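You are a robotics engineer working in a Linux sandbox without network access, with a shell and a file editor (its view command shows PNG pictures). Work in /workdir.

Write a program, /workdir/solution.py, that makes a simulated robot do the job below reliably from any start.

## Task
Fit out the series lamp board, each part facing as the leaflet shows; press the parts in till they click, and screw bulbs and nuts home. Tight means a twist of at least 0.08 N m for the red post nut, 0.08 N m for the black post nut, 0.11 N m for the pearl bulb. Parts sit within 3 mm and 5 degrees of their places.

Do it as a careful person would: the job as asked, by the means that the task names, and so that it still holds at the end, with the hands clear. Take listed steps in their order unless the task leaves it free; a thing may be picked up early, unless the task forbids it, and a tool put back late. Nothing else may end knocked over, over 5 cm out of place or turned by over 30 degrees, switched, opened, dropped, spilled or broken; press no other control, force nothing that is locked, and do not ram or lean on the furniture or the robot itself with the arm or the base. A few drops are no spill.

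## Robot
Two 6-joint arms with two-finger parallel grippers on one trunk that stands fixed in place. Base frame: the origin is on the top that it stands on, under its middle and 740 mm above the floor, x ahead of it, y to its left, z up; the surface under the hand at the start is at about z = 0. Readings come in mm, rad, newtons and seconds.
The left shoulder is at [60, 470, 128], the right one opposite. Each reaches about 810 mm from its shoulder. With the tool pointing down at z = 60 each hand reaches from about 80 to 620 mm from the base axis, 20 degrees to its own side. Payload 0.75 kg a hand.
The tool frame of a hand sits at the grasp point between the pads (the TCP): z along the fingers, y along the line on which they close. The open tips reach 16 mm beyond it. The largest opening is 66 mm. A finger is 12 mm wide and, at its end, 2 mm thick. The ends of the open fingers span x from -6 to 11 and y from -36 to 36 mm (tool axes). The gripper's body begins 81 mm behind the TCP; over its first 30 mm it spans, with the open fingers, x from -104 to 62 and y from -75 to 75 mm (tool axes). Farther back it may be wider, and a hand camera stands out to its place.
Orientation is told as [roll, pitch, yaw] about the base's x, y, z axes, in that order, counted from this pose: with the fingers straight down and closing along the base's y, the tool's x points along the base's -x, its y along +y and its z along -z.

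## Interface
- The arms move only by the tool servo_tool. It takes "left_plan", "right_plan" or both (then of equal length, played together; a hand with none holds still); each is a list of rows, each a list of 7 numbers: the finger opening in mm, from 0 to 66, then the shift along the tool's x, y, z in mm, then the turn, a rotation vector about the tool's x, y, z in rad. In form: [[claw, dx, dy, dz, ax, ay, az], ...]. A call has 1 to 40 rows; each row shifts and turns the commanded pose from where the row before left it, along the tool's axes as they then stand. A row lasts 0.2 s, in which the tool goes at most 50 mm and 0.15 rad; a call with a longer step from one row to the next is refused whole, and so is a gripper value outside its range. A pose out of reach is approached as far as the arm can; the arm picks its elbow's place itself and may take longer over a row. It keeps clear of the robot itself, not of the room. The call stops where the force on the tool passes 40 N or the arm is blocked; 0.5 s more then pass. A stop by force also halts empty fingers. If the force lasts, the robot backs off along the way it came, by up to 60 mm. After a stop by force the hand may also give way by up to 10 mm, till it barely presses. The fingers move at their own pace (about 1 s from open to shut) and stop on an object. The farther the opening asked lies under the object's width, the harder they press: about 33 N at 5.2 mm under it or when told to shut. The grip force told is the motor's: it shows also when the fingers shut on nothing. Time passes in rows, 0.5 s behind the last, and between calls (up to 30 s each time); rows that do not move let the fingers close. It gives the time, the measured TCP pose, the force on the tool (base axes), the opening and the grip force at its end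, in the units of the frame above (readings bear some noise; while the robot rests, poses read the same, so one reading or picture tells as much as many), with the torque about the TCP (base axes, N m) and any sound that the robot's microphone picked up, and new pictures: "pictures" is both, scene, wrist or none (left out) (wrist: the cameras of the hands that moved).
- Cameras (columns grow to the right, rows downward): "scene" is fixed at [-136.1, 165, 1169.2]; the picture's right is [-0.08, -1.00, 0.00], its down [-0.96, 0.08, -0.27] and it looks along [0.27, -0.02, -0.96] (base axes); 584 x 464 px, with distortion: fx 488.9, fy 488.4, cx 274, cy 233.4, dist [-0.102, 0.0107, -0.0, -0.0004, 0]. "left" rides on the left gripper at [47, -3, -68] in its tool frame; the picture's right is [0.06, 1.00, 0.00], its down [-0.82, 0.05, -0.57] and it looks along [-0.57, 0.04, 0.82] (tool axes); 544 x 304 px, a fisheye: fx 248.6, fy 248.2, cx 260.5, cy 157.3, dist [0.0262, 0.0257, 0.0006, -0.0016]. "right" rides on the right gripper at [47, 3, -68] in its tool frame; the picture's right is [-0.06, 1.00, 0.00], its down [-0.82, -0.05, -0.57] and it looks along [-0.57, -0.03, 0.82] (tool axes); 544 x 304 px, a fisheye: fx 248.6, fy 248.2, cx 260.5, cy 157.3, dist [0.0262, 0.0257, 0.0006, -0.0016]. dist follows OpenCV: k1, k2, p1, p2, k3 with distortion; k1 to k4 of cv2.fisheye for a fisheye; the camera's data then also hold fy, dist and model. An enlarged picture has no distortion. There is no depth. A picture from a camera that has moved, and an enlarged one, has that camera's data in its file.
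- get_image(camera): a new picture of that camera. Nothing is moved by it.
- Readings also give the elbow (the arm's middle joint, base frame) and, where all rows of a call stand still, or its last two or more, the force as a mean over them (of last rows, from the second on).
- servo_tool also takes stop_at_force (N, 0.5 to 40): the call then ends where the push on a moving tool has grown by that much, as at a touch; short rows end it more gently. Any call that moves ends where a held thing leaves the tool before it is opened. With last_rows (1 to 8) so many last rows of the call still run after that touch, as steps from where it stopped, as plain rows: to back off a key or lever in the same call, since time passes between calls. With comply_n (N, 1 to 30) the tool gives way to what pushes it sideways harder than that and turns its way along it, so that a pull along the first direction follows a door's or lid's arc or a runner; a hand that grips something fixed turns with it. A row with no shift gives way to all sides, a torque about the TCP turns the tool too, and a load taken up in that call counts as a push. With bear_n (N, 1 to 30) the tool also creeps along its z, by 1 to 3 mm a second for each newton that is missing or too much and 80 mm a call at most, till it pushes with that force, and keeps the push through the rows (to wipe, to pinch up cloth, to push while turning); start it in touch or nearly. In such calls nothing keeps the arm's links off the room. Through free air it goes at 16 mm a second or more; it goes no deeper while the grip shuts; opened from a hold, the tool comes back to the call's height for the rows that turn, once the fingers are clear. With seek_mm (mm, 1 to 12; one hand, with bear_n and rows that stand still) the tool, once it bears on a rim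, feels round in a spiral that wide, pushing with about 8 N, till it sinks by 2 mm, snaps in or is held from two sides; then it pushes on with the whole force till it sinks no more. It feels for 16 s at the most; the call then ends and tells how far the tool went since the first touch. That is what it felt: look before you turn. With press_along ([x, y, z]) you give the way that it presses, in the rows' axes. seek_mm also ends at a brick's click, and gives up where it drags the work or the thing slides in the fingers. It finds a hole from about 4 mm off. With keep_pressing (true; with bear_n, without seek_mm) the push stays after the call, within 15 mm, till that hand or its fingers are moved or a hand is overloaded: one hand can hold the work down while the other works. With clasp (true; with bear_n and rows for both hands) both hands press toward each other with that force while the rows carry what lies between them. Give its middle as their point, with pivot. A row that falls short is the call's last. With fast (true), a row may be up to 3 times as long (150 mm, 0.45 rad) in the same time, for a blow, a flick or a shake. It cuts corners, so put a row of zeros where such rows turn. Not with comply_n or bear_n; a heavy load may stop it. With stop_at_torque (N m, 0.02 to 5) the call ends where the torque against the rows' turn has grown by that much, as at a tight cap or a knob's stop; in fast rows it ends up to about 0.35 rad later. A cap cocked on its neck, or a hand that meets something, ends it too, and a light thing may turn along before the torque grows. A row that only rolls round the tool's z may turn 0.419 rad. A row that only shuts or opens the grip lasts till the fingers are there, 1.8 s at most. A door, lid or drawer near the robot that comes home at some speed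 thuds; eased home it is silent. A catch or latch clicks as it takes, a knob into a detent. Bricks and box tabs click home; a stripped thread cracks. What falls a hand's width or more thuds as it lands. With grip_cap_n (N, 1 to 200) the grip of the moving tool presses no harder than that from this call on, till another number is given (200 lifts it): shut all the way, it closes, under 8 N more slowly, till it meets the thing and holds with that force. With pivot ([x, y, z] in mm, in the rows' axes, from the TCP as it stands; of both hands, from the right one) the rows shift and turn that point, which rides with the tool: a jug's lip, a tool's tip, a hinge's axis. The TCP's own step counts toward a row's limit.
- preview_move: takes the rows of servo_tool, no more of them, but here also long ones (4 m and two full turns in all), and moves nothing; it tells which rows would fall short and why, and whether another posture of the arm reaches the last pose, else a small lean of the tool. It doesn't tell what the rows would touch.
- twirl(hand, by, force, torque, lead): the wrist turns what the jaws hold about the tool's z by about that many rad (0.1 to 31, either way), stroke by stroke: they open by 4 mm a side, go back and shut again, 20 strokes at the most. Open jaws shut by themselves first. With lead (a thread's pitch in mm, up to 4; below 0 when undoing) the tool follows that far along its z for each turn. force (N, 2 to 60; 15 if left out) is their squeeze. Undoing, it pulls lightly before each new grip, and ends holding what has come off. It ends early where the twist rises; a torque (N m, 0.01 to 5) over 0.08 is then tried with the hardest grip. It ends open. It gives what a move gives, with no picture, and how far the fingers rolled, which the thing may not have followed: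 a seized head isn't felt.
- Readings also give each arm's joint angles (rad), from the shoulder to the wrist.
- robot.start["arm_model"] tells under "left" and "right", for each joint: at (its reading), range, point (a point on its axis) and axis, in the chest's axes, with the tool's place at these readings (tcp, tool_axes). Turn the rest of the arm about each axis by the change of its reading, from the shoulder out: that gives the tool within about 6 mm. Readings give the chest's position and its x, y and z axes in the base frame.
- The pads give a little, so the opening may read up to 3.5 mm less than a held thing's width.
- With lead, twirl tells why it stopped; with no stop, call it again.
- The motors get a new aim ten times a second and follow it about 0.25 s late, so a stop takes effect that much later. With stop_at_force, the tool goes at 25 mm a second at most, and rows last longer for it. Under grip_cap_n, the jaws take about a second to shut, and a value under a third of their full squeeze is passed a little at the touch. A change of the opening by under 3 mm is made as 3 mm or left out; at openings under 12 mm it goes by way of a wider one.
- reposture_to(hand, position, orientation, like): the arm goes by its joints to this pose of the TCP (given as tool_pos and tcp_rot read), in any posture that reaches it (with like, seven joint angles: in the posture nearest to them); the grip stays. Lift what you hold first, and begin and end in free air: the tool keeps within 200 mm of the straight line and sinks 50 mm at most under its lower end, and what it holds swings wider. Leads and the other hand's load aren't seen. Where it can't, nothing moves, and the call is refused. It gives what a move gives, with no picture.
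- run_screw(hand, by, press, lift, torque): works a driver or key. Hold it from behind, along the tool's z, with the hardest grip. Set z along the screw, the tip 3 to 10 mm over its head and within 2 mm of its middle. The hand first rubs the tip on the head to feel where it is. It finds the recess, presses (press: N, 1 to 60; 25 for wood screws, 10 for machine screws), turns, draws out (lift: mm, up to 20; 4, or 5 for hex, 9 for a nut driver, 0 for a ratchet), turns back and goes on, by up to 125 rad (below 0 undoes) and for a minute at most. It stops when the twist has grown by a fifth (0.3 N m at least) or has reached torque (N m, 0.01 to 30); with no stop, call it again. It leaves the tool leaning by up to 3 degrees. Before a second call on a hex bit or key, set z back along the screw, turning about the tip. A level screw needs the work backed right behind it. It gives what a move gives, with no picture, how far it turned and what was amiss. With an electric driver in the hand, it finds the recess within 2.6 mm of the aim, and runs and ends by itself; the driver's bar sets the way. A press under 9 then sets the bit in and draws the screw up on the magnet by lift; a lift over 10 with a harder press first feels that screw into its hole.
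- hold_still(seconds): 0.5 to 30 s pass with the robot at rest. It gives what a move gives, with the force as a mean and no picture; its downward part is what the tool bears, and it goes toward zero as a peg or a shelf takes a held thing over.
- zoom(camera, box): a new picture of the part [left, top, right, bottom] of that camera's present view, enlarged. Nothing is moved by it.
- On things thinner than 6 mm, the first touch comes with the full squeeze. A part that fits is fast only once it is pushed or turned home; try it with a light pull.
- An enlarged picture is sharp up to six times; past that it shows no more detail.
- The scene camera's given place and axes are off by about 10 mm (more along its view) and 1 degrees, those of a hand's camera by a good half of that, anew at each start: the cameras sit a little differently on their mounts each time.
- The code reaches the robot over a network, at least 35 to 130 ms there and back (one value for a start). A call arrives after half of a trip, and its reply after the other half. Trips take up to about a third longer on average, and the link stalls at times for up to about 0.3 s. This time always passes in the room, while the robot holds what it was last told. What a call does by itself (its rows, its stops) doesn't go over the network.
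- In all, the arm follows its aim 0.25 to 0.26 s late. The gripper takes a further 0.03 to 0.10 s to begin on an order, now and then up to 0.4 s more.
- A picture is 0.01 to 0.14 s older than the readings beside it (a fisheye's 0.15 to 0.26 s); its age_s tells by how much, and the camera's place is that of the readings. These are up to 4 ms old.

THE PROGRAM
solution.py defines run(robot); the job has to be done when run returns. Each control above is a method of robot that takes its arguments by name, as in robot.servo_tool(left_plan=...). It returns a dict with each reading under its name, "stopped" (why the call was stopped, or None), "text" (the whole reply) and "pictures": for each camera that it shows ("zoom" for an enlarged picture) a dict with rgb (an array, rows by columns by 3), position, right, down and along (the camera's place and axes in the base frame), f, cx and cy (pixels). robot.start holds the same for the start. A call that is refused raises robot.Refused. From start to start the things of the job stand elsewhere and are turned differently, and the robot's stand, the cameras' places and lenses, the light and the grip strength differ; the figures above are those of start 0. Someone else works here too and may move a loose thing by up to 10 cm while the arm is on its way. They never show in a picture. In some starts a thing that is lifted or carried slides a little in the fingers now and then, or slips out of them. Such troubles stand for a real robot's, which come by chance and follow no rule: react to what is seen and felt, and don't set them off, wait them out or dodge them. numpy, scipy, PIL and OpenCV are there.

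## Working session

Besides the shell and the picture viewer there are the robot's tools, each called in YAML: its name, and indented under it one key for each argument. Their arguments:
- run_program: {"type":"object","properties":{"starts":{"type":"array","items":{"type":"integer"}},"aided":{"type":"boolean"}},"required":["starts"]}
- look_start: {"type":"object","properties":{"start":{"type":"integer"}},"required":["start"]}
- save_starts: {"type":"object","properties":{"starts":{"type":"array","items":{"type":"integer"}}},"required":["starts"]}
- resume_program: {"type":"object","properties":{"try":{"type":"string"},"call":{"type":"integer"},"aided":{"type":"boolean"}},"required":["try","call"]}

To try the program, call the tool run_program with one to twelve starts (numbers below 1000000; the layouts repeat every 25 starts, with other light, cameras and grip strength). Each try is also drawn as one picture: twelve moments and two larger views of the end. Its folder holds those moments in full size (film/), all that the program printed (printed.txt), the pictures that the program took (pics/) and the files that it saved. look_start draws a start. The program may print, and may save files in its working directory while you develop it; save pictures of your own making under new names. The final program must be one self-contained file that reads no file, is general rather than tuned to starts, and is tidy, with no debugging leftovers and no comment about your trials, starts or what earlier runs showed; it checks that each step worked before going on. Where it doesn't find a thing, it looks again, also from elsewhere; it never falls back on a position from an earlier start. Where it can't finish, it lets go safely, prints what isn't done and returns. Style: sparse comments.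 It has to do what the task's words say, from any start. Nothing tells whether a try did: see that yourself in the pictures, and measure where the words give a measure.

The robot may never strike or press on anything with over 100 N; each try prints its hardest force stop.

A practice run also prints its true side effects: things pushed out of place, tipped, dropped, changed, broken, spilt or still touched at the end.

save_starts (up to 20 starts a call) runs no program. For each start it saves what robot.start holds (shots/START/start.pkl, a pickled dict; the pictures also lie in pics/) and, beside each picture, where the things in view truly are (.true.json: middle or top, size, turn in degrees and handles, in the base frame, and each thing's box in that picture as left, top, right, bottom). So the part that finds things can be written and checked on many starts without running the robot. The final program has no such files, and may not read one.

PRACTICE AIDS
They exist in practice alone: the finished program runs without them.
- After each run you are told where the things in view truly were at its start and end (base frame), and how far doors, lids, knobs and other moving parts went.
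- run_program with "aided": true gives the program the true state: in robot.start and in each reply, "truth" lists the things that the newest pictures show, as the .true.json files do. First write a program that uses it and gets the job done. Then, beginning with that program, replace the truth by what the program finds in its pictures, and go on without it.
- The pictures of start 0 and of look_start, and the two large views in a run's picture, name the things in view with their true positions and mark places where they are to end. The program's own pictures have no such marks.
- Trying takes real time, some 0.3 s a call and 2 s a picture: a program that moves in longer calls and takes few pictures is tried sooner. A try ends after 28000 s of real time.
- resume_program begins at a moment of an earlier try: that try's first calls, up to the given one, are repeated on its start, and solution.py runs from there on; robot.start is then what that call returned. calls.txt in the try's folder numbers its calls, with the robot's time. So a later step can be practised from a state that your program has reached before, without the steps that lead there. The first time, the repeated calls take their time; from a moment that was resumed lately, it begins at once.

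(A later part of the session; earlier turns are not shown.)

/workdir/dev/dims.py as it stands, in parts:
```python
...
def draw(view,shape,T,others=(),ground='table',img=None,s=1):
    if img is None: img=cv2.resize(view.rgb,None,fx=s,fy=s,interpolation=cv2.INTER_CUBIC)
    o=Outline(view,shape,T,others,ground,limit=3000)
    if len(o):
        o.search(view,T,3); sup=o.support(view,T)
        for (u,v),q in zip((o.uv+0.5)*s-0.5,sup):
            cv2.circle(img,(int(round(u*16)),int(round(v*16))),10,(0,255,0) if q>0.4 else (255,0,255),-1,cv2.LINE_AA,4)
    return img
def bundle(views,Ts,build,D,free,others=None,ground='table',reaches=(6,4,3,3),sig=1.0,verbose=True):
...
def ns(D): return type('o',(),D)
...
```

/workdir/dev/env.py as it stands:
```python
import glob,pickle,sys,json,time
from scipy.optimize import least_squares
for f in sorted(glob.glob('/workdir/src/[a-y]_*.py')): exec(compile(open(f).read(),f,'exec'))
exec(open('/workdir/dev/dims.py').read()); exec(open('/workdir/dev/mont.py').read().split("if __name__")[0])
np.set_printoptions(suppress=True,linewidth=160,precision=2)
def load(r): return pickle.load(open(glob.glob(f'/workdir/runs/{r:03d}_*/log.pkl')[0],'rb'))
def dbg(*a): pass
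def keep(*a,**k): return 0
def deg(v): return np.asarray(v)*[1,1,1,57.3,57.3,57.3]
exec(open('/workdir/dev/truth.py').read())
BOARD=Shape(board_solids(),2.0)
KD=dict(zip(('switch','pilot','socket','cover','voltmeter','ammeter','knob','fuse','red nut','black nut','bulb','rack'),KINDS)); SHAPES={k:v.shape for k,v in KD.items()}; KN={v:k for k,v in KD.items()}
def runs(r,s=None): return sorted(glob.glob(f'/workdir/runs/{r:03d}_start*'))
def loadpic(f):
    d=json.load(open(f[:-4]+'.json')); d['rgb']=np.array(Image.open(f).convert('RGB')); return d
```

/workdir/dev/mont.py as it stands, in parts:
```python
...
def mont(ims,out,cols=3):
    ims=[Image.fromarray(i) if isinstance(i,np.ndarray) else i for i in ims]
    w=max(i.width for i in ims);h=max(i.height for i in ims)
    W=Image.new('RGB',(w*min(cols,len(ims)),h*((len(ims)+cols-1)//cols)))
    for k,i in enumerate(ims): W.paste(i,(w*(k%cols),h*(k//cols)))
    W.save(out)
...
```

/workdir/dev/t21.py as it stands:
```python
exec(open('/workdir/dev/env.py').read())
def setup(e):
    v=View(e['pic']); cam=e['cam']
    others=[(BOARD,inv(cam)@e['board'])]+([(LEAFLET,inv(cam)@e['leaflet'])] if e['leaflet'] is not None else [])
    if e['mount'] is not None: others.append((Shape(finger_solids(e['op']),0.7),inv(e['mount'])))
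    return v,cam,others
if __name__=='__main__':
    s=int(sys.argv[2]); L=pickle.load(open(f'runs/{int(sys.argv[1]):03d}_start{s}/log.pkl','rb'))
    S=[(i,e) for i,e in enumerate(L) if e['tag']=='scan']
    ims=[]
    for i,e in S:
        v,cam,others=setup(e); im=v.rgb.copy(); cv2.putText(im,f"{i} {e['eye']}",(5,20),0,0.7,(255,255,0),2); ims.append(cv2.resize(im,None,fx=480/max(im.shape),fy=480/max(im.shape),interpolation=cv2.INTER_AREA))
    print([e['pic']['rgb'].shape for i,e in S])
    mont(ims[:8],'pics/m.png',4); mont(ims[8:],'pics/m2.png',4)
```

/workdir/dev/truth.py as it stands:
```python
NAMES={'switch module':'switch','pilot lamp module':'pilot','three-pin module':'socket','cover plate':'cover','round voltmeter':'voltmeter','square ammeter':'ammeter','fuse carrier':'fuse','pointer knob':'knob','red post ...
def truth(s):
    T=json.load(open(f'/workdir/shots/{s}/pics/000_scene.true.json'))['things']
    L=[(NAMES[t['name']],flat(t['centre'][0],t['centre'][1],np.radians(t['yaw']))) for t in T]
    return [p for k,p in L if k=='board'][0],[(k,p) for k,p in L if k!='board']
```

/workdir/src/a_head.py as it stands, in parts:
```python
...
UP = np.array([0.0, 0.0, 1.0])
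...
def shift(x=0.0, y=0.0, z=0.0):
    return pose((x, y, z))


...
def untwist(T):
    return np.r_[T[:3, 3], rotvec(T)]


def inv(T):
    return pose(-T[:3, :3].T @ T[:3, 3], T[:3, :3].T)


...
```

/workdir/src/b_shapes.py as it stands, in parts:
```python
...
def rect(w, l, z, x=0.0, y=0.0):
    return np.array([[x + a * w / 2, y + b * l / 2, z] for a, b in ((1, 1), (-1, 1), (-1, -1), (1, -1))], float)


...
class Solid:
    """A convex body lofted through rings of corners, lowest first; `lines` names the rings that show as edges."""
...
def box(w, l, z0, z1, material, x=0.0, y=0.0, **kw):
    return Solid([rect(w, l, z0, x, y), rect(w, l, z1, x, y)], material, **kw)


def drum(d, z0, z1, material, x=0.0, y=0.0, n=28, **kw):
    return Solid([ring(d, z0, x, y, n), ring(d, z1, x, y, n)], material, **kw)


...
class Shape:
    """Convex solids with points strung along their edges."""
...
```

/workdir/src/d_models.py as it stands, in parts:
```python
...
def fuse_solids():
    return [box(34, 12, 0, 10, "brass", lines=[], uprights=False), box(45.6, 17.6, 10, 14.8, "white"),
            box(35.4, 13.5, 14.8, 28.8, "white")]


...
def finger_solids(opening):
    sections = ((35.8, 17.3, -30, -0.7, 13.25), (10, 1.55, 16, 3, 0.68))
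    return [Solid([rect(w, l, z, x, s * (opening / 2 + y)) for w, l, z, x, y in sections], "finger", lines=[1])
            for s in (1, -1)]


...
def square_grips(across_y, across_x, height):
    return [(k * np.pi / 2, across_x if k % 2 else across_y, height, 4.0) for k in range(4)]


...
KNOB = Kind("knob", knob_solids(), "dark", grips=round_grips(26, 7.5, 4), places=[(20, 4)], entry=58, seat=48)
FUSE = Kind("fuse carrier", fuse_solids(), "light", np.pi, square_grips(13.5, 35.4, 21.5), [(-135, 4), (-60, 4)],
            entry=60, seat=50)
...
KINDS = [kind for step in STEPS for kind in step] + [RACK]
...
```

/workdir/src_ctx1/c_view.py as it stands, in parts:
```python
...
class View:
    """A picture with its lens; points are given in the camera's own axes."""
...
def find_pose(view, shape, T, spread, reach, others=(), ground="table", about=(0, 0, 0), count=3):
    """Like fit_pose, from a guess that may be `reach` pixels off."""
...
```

```bash
cd /workdir && cat dev/t25.py; grep -n "^def " dev/dims.py dev/mont.py dev/truth.py; sed -n '/^def draw/,/^def /p' dev/dims.py; sed -n '/^def bundle/,/^def /p' dev/dims.py; cat dev/t26.py; cat dev/mont.py
```

```text
exec(open('/workdir/dev/t21.py').read().split("if __name__")[0])
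def crop(v,sh,T,others=(),s=4,pad=1.5):
    uv=v.project(apply(T,sh.points)); c=(uv.min(0)+uv.max(0))/2; h=np.ptp(uv,axis=0).max()/2*pad; s=200/h
    im=draw(v,sh,T,others,s=s); return cv2.getRectSubPix(im,(400,400),tuple(map(float,(c+.5)*s)))
if __name__=='__main__':
    L={s:pickle.load(open(f'runs/013_start{s}/log.pkl','rb')) for s in (0,17)}; ims=[]
    for s,i,n in ((17,16,0),(17,27,0),(17,28,0),(0,16,0),(0,27,1),(0,29,0),(0,20,1),(17,27,1)):
        e=L[s][i]; v,cam,o=setup(e); B,TL=truth(s); P=e['board']@inv(B)@[p for k,p in TL if k=='bulb'][n]; T=inv(cam)@P
        f=find_pose(v,BULB.shape,T,np.array([8,8,1,.01,.01,.01]),20,o,about=BULB.middle); print(f.score,(cam@f.T-P)[:3,3])
        ims.append(crop(v,BULB.shape,f.T,o))
    mont(ims,'pics/m.png',4)
dev/dims.py:5:def board(D,sp=2.0):
dev/dims.py:21:def draw(view,shape,T,others=(),ground='table',img=None,s=1):
dev/dims.py:29:def bundle(views,Ts,build,D,free,others=None,ground='table',reaches=(6,4,3,3),sig=1.0,verbose=True):
dev/dims.py:57:def fingers_p(D,op):
dev/dims.py:64:def ns(D): return type('o',(),D)
dev/dims.py:66:def module(g,dw=0):
dev/dims.py:69:def slope(P,za,zb,l): 
dev/dims.py:71:def m_switch(D):
dev/dims.py:75:def m_pilot(D):
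dev/dims.py:77:def m_three(D):
dev/dims.py:79:def m_fuse(D):
dev/dims.py:81:def m_volt(D):
dev/dims.py:83:def m_amm(D):
dev/dims.py:85:def m_knob(D):
dev/dims.py:87:def m_nut(D,c='black'):
dev/dims.py:89:def m_cover(D):
dev/dims.py:95:def m_bulb(D):
dev/mont.py:3:def mont(ims,out,cols=3):
dev/truth.py:2:def truth(s):
def draw(view,shape,T,others=(),ground='table',img=None,s=1):
    if img is None: img=cv2.resize(view.rgb,None,fx=s,fy=s,interpolation=cv2.INTER_CUBIC)
    o=Outline(view,shape,T,others,ground,limit=3000)
    if len(o):
        o.search(view,T,3); sup=o.support(view,T)
        for (u,v),q in zip((o.uv+0.5)*s-0.5,sup):
            cv2.circle(img,(int(round(u*16)),int(round(v*16))),10,(0,255,0) if q>0.4 else (255,0,255),-1,cv2.LINE_AA,4)
    return img
def bundle(views,Ts,build,D,free,others=None,ground='table',reaches=(6,4,3,3),sig=1.0,verbose=True):
def bundle(views,Ts,build,D,free,others=None,ground='table',reaches=(6,4,3,3),sig=1.0,verbose=True):
    D=dict(D); D0=dict(D); Ts=list(Ts); n=len(free); others=others or [()]*len(views)
    for reach in reaches:
        sh=build(D); e0=sh.edges
        dE=[]
        for k in free:
            h=0.002 if k.startswith('da') or k.startswith('ang') else 0.02
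            D2=dict(D); D2[k]+=h; dE.append((build(D2).edges-e0)/h)
        steps=np.array([0.05]*3+[0.001]*3); Ls=[]
        for i,(v,T) in enumerate(zip(views,Ts)):
            o=Outline(v,sh,T,others[i],ground,limit=1500); o.search(v,T,reach)
            Jp=np.stack([o.moved(v,T@twist(d)) for d in np.diag(steps)],1)/steps
            ei=sh.edge[o.index]; fr=sh.part[o.index]
            Jd=np.stack([((v.project(apply(T,o.points+0.01*(d[ei,:3]*(1-fr)+d[ei,3:6]*fr)))-o.uv)*o.normal).sum(1)/0.01 for d in dE],1)
            Ls.append((o,np.c_[Jd,Jp]))
        x=np.zeros(n+6*len(views))
        for blur in np.geomspace(reach/2,0.8,8):
            H=np.eye(len(x))*1e-6; b=np.zeros(len(x)); rr=[]
            H[:n,:n]+=np.eye(n)/sig**2; b[:n]-=(np.array([D[k]-D0[k] for k in free])+x[:n])/sig**2
            for i,(o,J) in enumerate(Ls):
                ix=np.r_[np.arange(n),n+6*i+np.arange(6)]
                r,w=o.misfit(J@x[ix],blur); H[np.ix_(ix,ix)]+=(J.T*w)@J; b[ix]+=J.T@(w*r); rr.append(np.sqrt((w*r*r).sum()/w.sum()))
            x+=np.linalg.solve(H,b)
        for j,k in enumerate(free): D[k]+=x[j]
        Ts=[T@twist(x[n+6*i:n+6*i+6]) for i,T in enumerate(Ts)]
    sd=np.sqrt(np.diag(np.linalg.inv(H)))
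    if verbose: print(' '.join(f'{k}={D[k]:.2f}'+('?' if sd[j]>0.15 else '') for j,k in enumerate(free))); print('rms',np.round(rr,2))
    return D,Ts
def fingers_p(D,op):
exec(open('/workdir/dev/t25.py').read().split("if __name__=='__main__':\n    L=")[0])
L={s:pickle.load(open(f'runs/013_start{s}/log.pkl','rb')) for s in (0,17)}; ims=[]
V=[];Ts=[];O=[];C=[]
for s,i,n in ((17,16,0),(17,27,0),(17,11,0),(0,16,0),(0,16,1),(0,15,0),(0,29,0)):
    e=L[s][i]; v,cam,o=setup(e); B,TL=truth(s); P=e['board']@inv(B)@[p for k,p in TL if k=='bulb'][n]; T=inv(cam)@P
    f=find_pose(v,BULB.shape,T,np.array([8,8,1,.01,.01,.01]),20,o,about=BULB.middle); V.append(v);Ts.append(f.T);O.append(o);C.append((cam,P))
D=dict(d0=23,z0=3,bd=26,z1=23,nd=26,nd2=31.5,z2=38,r=22.5,zc=53.5)
D2,T2=bundle(V,Ts,m_bulb,D,['d0','z0','bd','z1','nd','nd2','z2'],O,reaches=(6,4,3,3))
for T,(cam,P) in zip(T2,C): print(deg(untwist(inv(P)@cam@T)))
ims=[crop(v,m_bulb(D2),T,o) for v,T,o in zip(V,T2,O)][:4]
def m_rack(D):
    g=ns(D); return Shape([box(g.w,g.l,0,g.h,'beech')]+[decal(ring(g.d,g.h,x),'pit') for x in (-g.p,0,g.p)],1.5)
D=dict(w=210,l=44,h=22,d=27,p=70); V=[];Ts=[];O=[];C=[]
for s,i,xy in ((17,27,(412,-226)),(17,28,(412,-226)),(17,16,(415,-224)),(0,16,(398,-314)),(0,27,(398,-314))):
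    e=L[s][i]; v,cam,o=setup(e); T=inv(cam)@flat(*xy,np.pi/2)
    f=find_pose(v,m_rack(D),T,np.array([15,15,1,.01,.01,.05]),30,o,count=6); V.append(v);Ts.append(f.T);O.append(o);C.append(cam); print(f.score)
D2,T2=bundle(V,Ts,m_rack,D,['l','h','d','p'],O,reaches=(14,10,6,4,3,3),sig=3)
for T,cam in zip(T2,C): print(deg(untwist(cam@T)))
ims+=[crop(v,m_rack(D2),T,o,pad=1.1) for v,T,o in zip(V,T2,O)][:4]
mont(ims,'pics/m.png',4)
import sys,pickle,numpy as np
from PIL import Image
def mont(ims,out,cols=3):
    ims=[Image.fromarray(i) if isinstance(i,np.ndarray) else i for i in ims]
    w=max(i.width for i in ims);h=max(i.height for i in ims)
    W=Image.new('RGB',(w*min(cols,len(ims)),h*((len(ims)+cols-1)//cols)))
    for k,i in enumerate(ims): W.paste(i,(w*(k%cols),h*(k//cols)))
    W.save(out)
if __name__=='__main__':
    L=pickle.load(open(sys.argv[1],'rb'))
    idx=eval(sys.argv[2])
    mont([L[i]['pic']['rgb'] for i in idx],'/workdir/pics/m.png',int(sys.argv[3]) if len(sys.argv)>3 else 3)
```

```bash
cd /workdir && cat > /tmp/t.py <<'EOF'
exec(open('/workdir/dev/env.py').read())
L=load(14); NK={k.name:k for k in KINDS}; ims=[]
for i in (24,30,36,48,54,90):
    e=L[i]; v=View(e['pic']); k=NK[e['kind']]; o=[(Shape(finger_solids(e['op']),0.7),inv(e['mount']))]
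    im=draw(v,k.shape,e['T'],o,s=1); ims.append(cv2.resize(im,(500,500))); print(v.size,v.f)
mont(ims,'pics/m.png',3)
EOF
python3 /tmp/t.py
```

```text
[544 544] [503.1 503.1]
[544 544] [1043.7 1043.7]
[544 544] [769. 769.]
[544 544] [1461.1 1461.1]
[544 544] [1394.3 1394.3]
[544 544] [395. 395.]
```

View /workdir/pics/m.png

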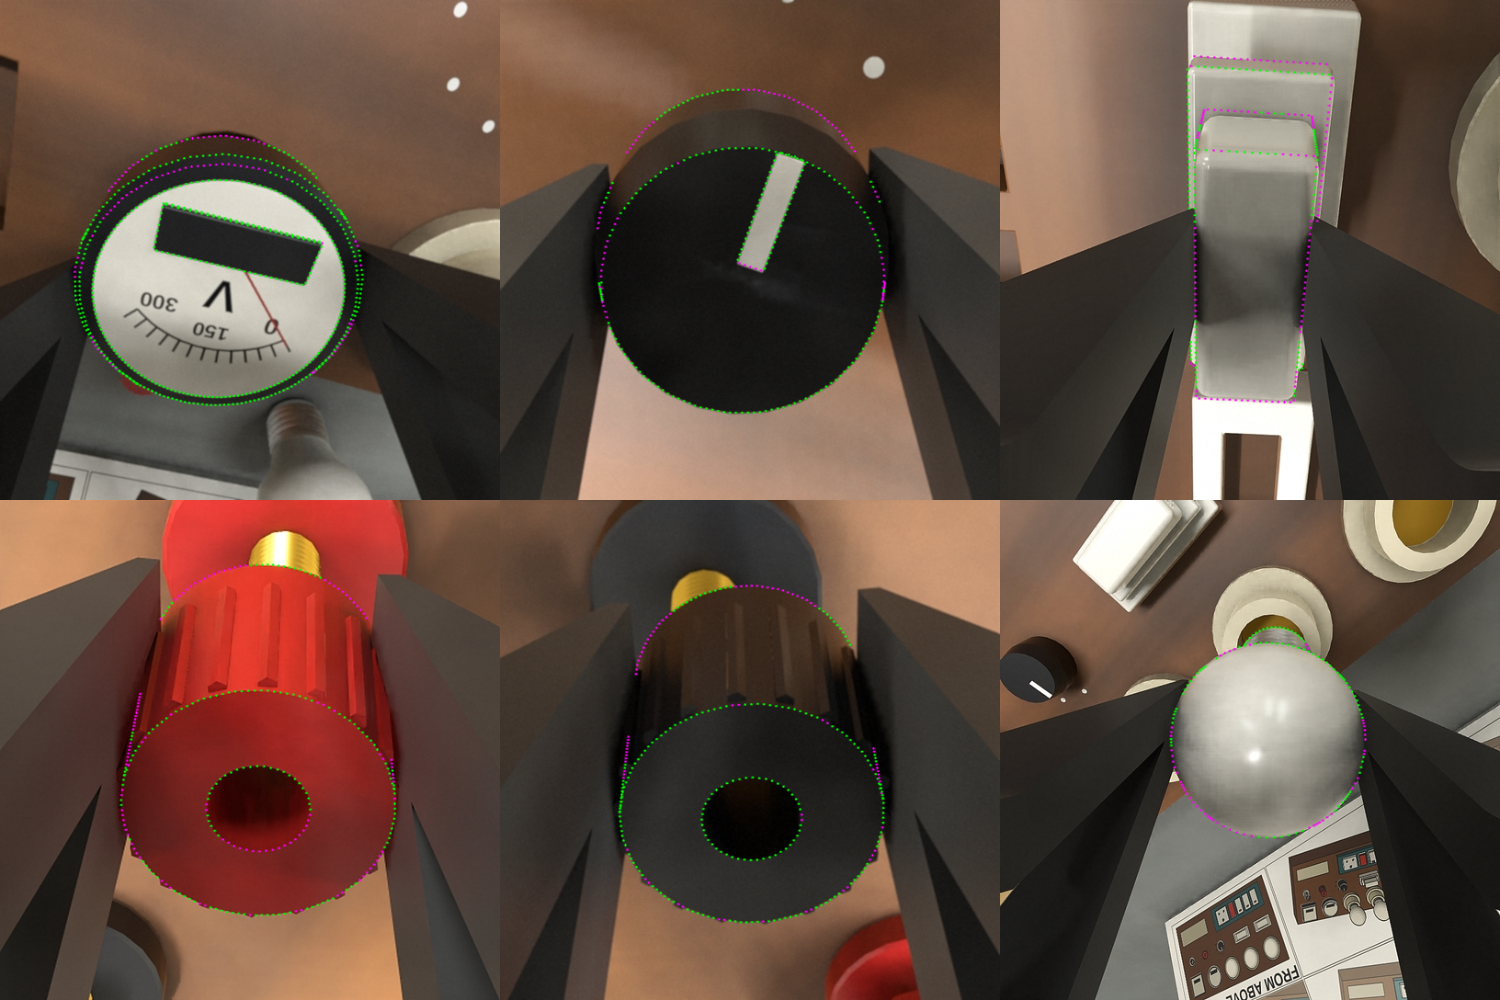

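```bash
cd /workdir && sed -n 79,80p dev/dims.py; cat > /tmp/t.py <<'EOF'
exec(open('/workdir/dev/env.py').read())
L=load(14); print([(i,e['tag'],e.get('kind')) for i,e in enumerate(L) if 30<i<46])
mont([L[i]['pic']['rgb'] for i in (33,35,41,36,42,44)],'pics/m.png',3)
EOF
python3 /tmp/t.py
```

```text
def m_fuse(D):
    g=ns(D); return Shape([box(g.pw,g.pl,0,g.z1,'brass'),box(g.fw,g.fl,g.z1,g.z2,'white'),box(g.bw,g.bl,g.z2,g.z3,'white')],0.6)
[(31, 'board', None), (32, 'after', 'knob'), (33, 'part', 'fuse carrier'), (34, 'scan', None), (35, 'near', 'fuse carrier'), (36, 'held', 'fuse carrier'), (37, 'board', None), (38, 'after', 'fuse carrier'), (39, 'part', 'fuse carrier'), (40, 'scan', None), (41, 'near', 'fuse carrier'), (42, 'held', 'fuse carrier'), (43, 'board', None), (44, 'after', 'fuse carrier'), (45, 'part', 'red nut')]
```

View /workdir/pics/m.png

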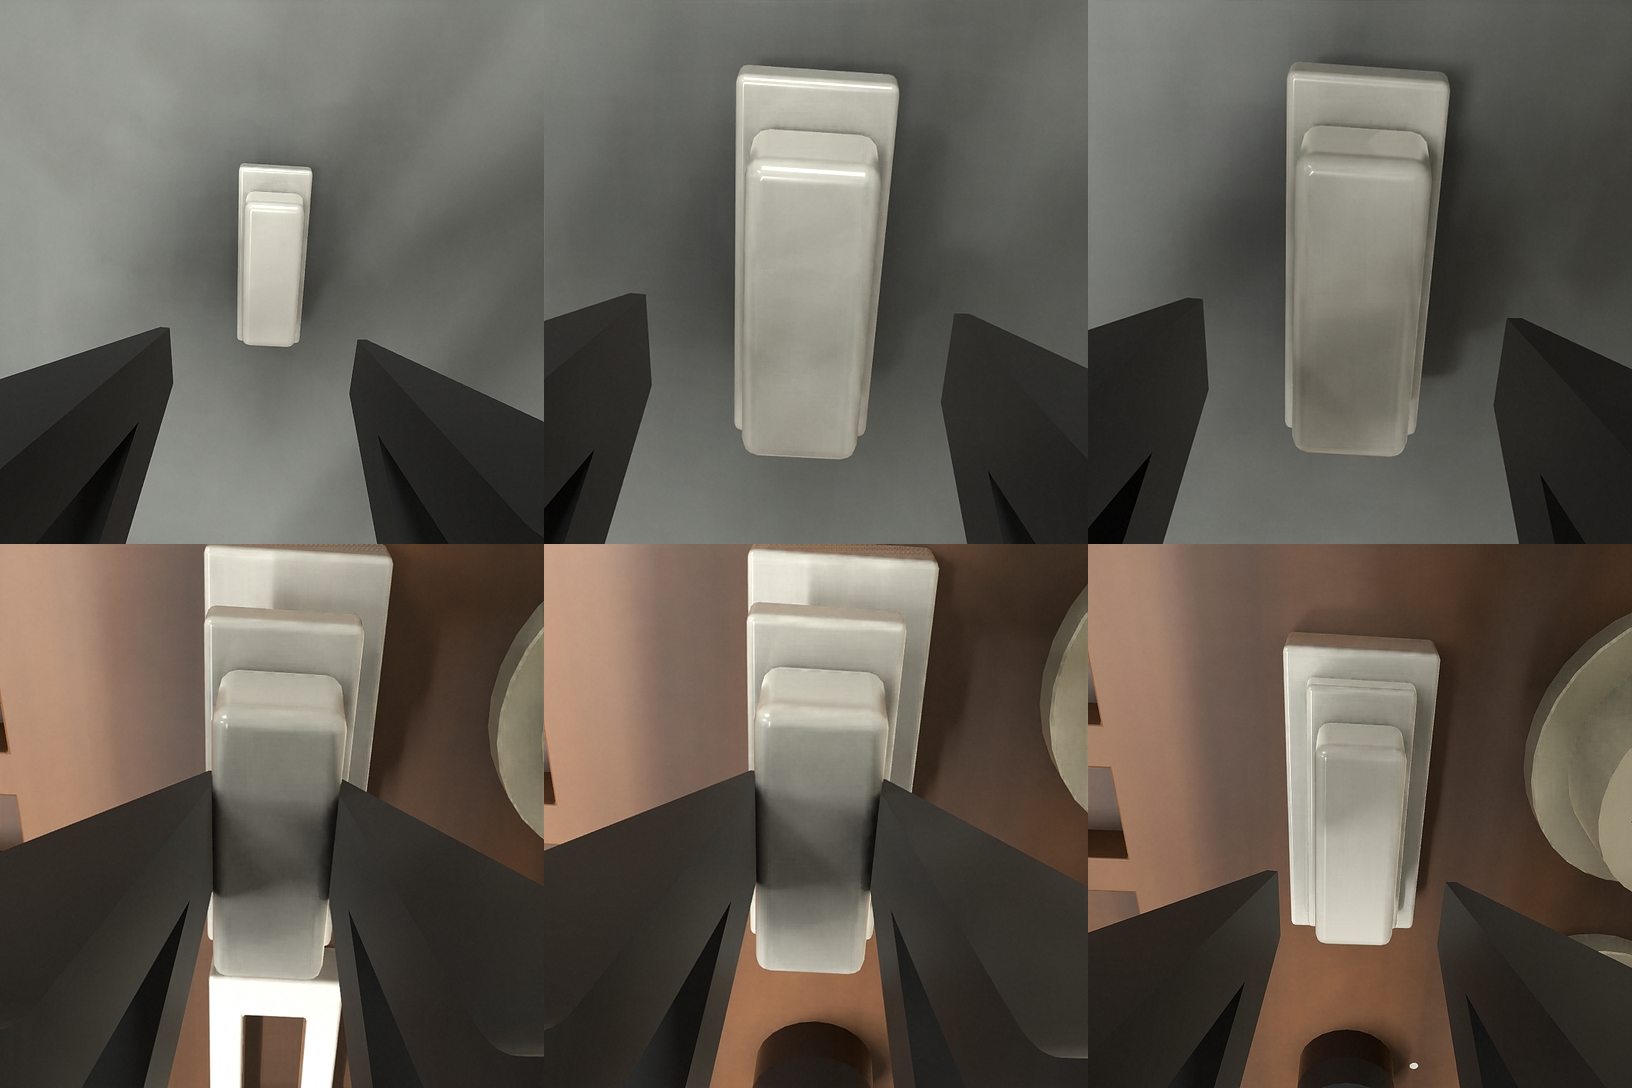

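```bash
cd /workdir && python3 - <<'EOF'
s=open('src/b_shapes.py').read()
s=s.replace('''def drum(d,''','''def cushion(w, l, z0, z1, radius, material, below=False):
    """A box with rounded edges, at its bottom too if `below`."""
    arc = np.linspace(0, np.pi / 2, 6)
    a = (np.arange(4)[:, None] * np.pi / 2 + arc).ravel()
    core, out = np.repeat(rect(w - 2 * radius, l - 2 * radius, 0), len(arc), 0), np.c_[np.cos(a), np.sin(a), 0 * a]
    lower = [(radius * np.cos(t), z0 + radius * (1 - np.sin(t))) for t in arc[-2::-1]] if below else [(radius, z0)]
    upper = [(radius * np.cos(t), z1 - radius * (1 - np.sin(t))) for t in arc[:-1]]
    return Solid([core + r * out + z * UP for r, z in lower + upper], material)


def drum(d,''')
open('src/b_shapes.py','w').write(s)
EOF
cat > /tmp/t.py <<'EOF'
exec(open('/workdir/dev/env.py').read())
L=load(14)
def m(D):
    g=ns(D); return Shape([box(34,12,0,10,'brass',lines=[],uprights=False),cushion(g.fw,g.fl,g.z1,g.z2,g.r1,'white',True),cushion(g.bw,g.bl,g.z2,g.z3,g.r2,'white')],0.6)
D=dict(fw=46,fl=18,z1=10,z2=15,r1=1.2,bw=36,bl=14,z3=29,r2=2.0)
V=[];Ts=[];O=[];ims=[];R=[]
for i in (33,35,39,41,36,42):
    e=L[i]; v=View(e['pic']); o=[(Shape(finger_solids(e['op']),0.7),inv(e['mount']))]
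    T=e['T'] if e['tag']!='held' else inv(e['mount'])@e['H']
    f=find_pose(v,m(D),T,np.array([2,2,2,.02,.02,.02]),16,o,about=FUSE.middle); V.append(v);Ts.append(f.T);O.append(o); R.append(T); print(i,f.score,deg(untwist(inv(T)@f.T)))
D2,T2=bundle(V,Ts,m,D,['fl','z2','r1','bw','bl','z3','r2'],O,reaches=(5,4,3,3),sig=0.5)
for T,T0,i in zip(T2,R,(33,35,39,41,36,42)): print(deg(untwist(inv(T0)@T)),(L[i]['cam']@T)[2,3])
mont([draw(v,m(D2),T,o) for v,T,o in zip(V,T2,O)][1::2]+[draw(V[4],m(D2),T2[4],O[4])],'pics/m.png',4)
EOF
python3 /tmp/t.py
```

```text
33 0.8108294905667593 [-0.13 -0.25  0.05 -0.95  0.24 -0.01]
35 0.8437680362886426 [-0.42 -0.06 -1.26 -0.27  0.7   0.01]
39 0.7900020389505076 [-1.08 -0.02 -1.98 -0.05 -0.39 -0.05]
41 0.8260825085081057 [-0.38 -0.01 -1.31 -0.03  0.58  0.01]
36 0.4909987525904749 [-0.92 -0.33 -3.62  0.22 -0.28 -0.06]
42 0.4099185181295144 [-1.34 -0.34 -3.53  0.42  1.57  0.33]
fl=17.97 z2=13.79? r1=1.34 bw=36.05 bl=13.85 z3=27.77? r2=1.99
rms [0.28 0.35 0.43 0.25 0.46 0.43]
[ 0.08 -0.13  1.88 -0.58  0.52 -0.04] 2.0366106409823317
[-0.18 -0.05  0.43 -0.22  1.17  0.01] 2.1328016970921624
[-0.74  0.   -0.22  0.04 -0.75 -0.04] 0.49880304340885573
[-0.16 -0.    0.37 -0.01  1.02 -0.  ] 2.2678049710902712
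[ 0.19 -0.27 -2.54  0.29 -2.98 -0.24] 71.88742192024391
[ 0.34 -0.28 -3.63  0.07 -4.01 -0.12] 69.44774172046833
```

View /workdir/pics/m.png

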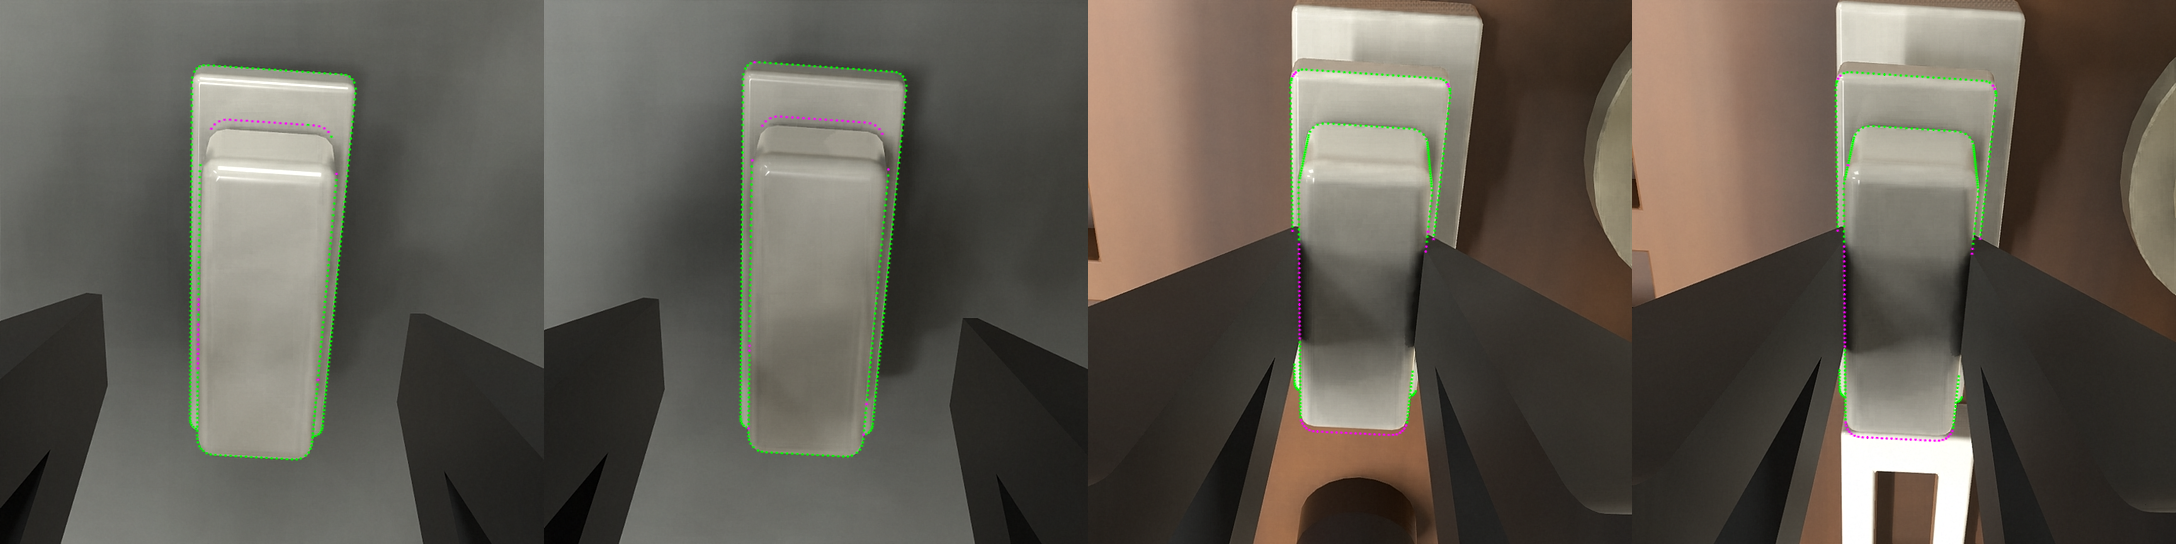

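```bash
cd /workdir && cat > /tmp/t.py <<'EOF'
exec(open('/workdir/dev/env.py').read())
L=load(14)
def m(D):
    g=ns(D); return Shape([box(34,12,0,10,'brass',lines=[],uprights=False),cushion(g.fw,g.fl,g.z1,g.z2,g.r1,'white',True),cushion(g.bw,g.bl,g.zb,g.z3,g.r2,'white',True)],0.6)
D=dict(fw=46,fl=18,z1=10,z2=15,zb=15,r1=1.2,bw=36,bl=14,z3=29,r2=2.0)
V=[];Ts=[];O=[];ims=[];R=[]; I=(33,35,39,41,36,42)
for i in I:
    e=L[i]; v=View(e['pic']); o=[(Shape(finger_solids(e['op']),0.7),inv(e['mount']))]
    T=e['T'] if e['tag']!='held' else inv(e['mount'])@e['H']
    f=find_pose(v,m(D),T,np.array([1,1,1,.01,.01,.02]),12,o,about=FUSE.middle); V.append(v);Ts.append(f.T);O.append(o); R.append(T); print(i,f.score,deg(untwist(inv(T)@f.T)))
D2,T2=bundle(V[:4],Ts[:4],m,D,['fl','zb','r1','bw','bl','z3','r2'],O,reaches=(5,4,3,3),sig=0.3)
for T,T0,i in zip(T2,R,I): print(deg(untwist(inv(T0)@T)),(L[i]['cam']@T)[2,3])
mont([draw(v,m(D),T,o) for v,T,o in zip(V,Ts,O)][1::2]+[draw(V[4],m(D),Ts[4],O[4])],'pics/m.png',4)
EOF
python3 /tmp/t.py
```

```text
33 0.801412726026556 [-0.13 -0.09 -0.1  -0.32 -0.07  0.01]
35 0.8622684436774606 [-0.38 -0.06 -1.24 -0.25  0.6   0.01]
39 0.7850564961371095 [-0.13 -0.06 -0.27 -0.19 -0.34 -0.04]
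41 0.8440064092441739 [-0.35 -0.01 -1.29 -0.04  0.53  0.  ]
36 0.5440724806867416 [ 0.34 -0.32 -4.12  0.16 -0.98 -0.13]
42 0.3416353493199934 [-0.32 -0.71 -1.04  0.02  0.08  0.26]
fl=18.00 zb=14.89? r1=1.32 bw=35.87 bl=13.73 z3=29.06? r2=1.96
rms [0.24 0.27 0.23 0.28]
[-0.09 -0.05  0.23 -0.19  0.13 -0.03] 0.3901735195596814
[-0.48  0.06 -1.15  0.25  1.14 -0.04] 0.5508710051541357
[ 0.19 -0.03 -0.02 -0.08 -1.29 -0.01] 0.6806205473375826
[-0.39  0.01 -1.09  0.02  0.95 -0.  ] 0.8024628433155243
```

```bash
cd /workdir && python3 - <<'EOF'
s=open('src/d_models.py').read()
s=s.replace('''box(45.6, 17.6, 10, 14.8, "white"),
            box(35.4, 13.5, 14.8, 28.8, "white")]''','''cushion(46, 18, 10, 15, 1.3, "white"),
            cushion(36, 13.9, 15, 29, 2.0, "white")]''').replace("square_grips(13.5, 35.4, 21.5)","square_grips(14, 36, 21.5)")
open('src/d_models.py','w').write(s)
s=open('src/b_shapes.py').read()
s=s.replace('''def cushion(w, l, z0, z1, radius, material, below=False):
    """A box with rounded edges, at its bottom too if `below`."""''','''def cushion(w, l, z0, z1, radius, material):
    """A box with rounded edges."""''').replace(''' for t in arc[-2::-1]] if below else [(radius, z0)]''',''' for t in arc[-2::-1]]''')
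open('src/b_shapes.py','w').write(s)
EOF
cat > /tmp/t.py <<'EOF'
exec(open('/workdir/dev/env.py').read())
L=load(14); ims=[]
for i in (36,42):
    e=L[i]; v=View(e['pic']); o=[(Shape(finger_solids(e['op']),0.7),inv(e['mount']))]
    T=inv(e['mount'])@e['H']; best=None
    for dz in (2,0,-2,-4,-6,-8):
        f=find_pose(v,FUSE.shape,T@shift(z=dz),np.array([2,1,1,.02,.04,.02]),30,o,about=FUSE.middle,count=5); print(i,dz,round(f.score,2),deg(untwist(inv(T)@f.T)))
        best=f if best is None or f.score>best.score else best
    im=draw(v,FUSE.shape,best.T,o,s=2); im=draw(v,o[0][0],o[0][1],img=im,s=2); ims.append(im[:,250:850])
mont(ims,'pics/m.png',4)
EOF
python3 /tmp/t.py
```

```text
36 2 0.49 [ 1.02 -0.33 -3.29  0.21 -0.21 -0.12]
36 0 0.56 [ 0.49 -0.31 -3.88  0.18 -1.23 -0.16]
36 -2 0.56 [ 0.46 -0.31 -3.92  0.18 -1.19 -0.16]
36 -4 0.56 [ 0.43 -0.31 -3.97  0.18 -1.15 -0.16]
36 -6 0.54 [-0.11 -0.27 -4.13  0.26 -3.31 -0.26]
36 -8 0.56 [ 0.27 -0.3  -4.15  0.21 -1.66 -0.17]
42 2 0.51 [ 0.8  -0.35 -4.79 -0.12 -2.42  0.01]
42 0 0.63 [ 0.7  -0.33 -4.98 -0.09 -2.22 -0.04]
42 -2 0.62 [ 0.69 -0.32 -5.01 -0.06 -2.17 -0.05]
42 -4 0.63 [ 0.65 -0.32 -5.05 -0.07 -2.12 -0.05]
42 -6 0.54 [ 0.08 -0.29 -5.15  0.03 -4.42 -0.13]
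42 -8 0.63 [ 0.59 -0.32 -5.11 -0.05 -2.05 -0.06]
```

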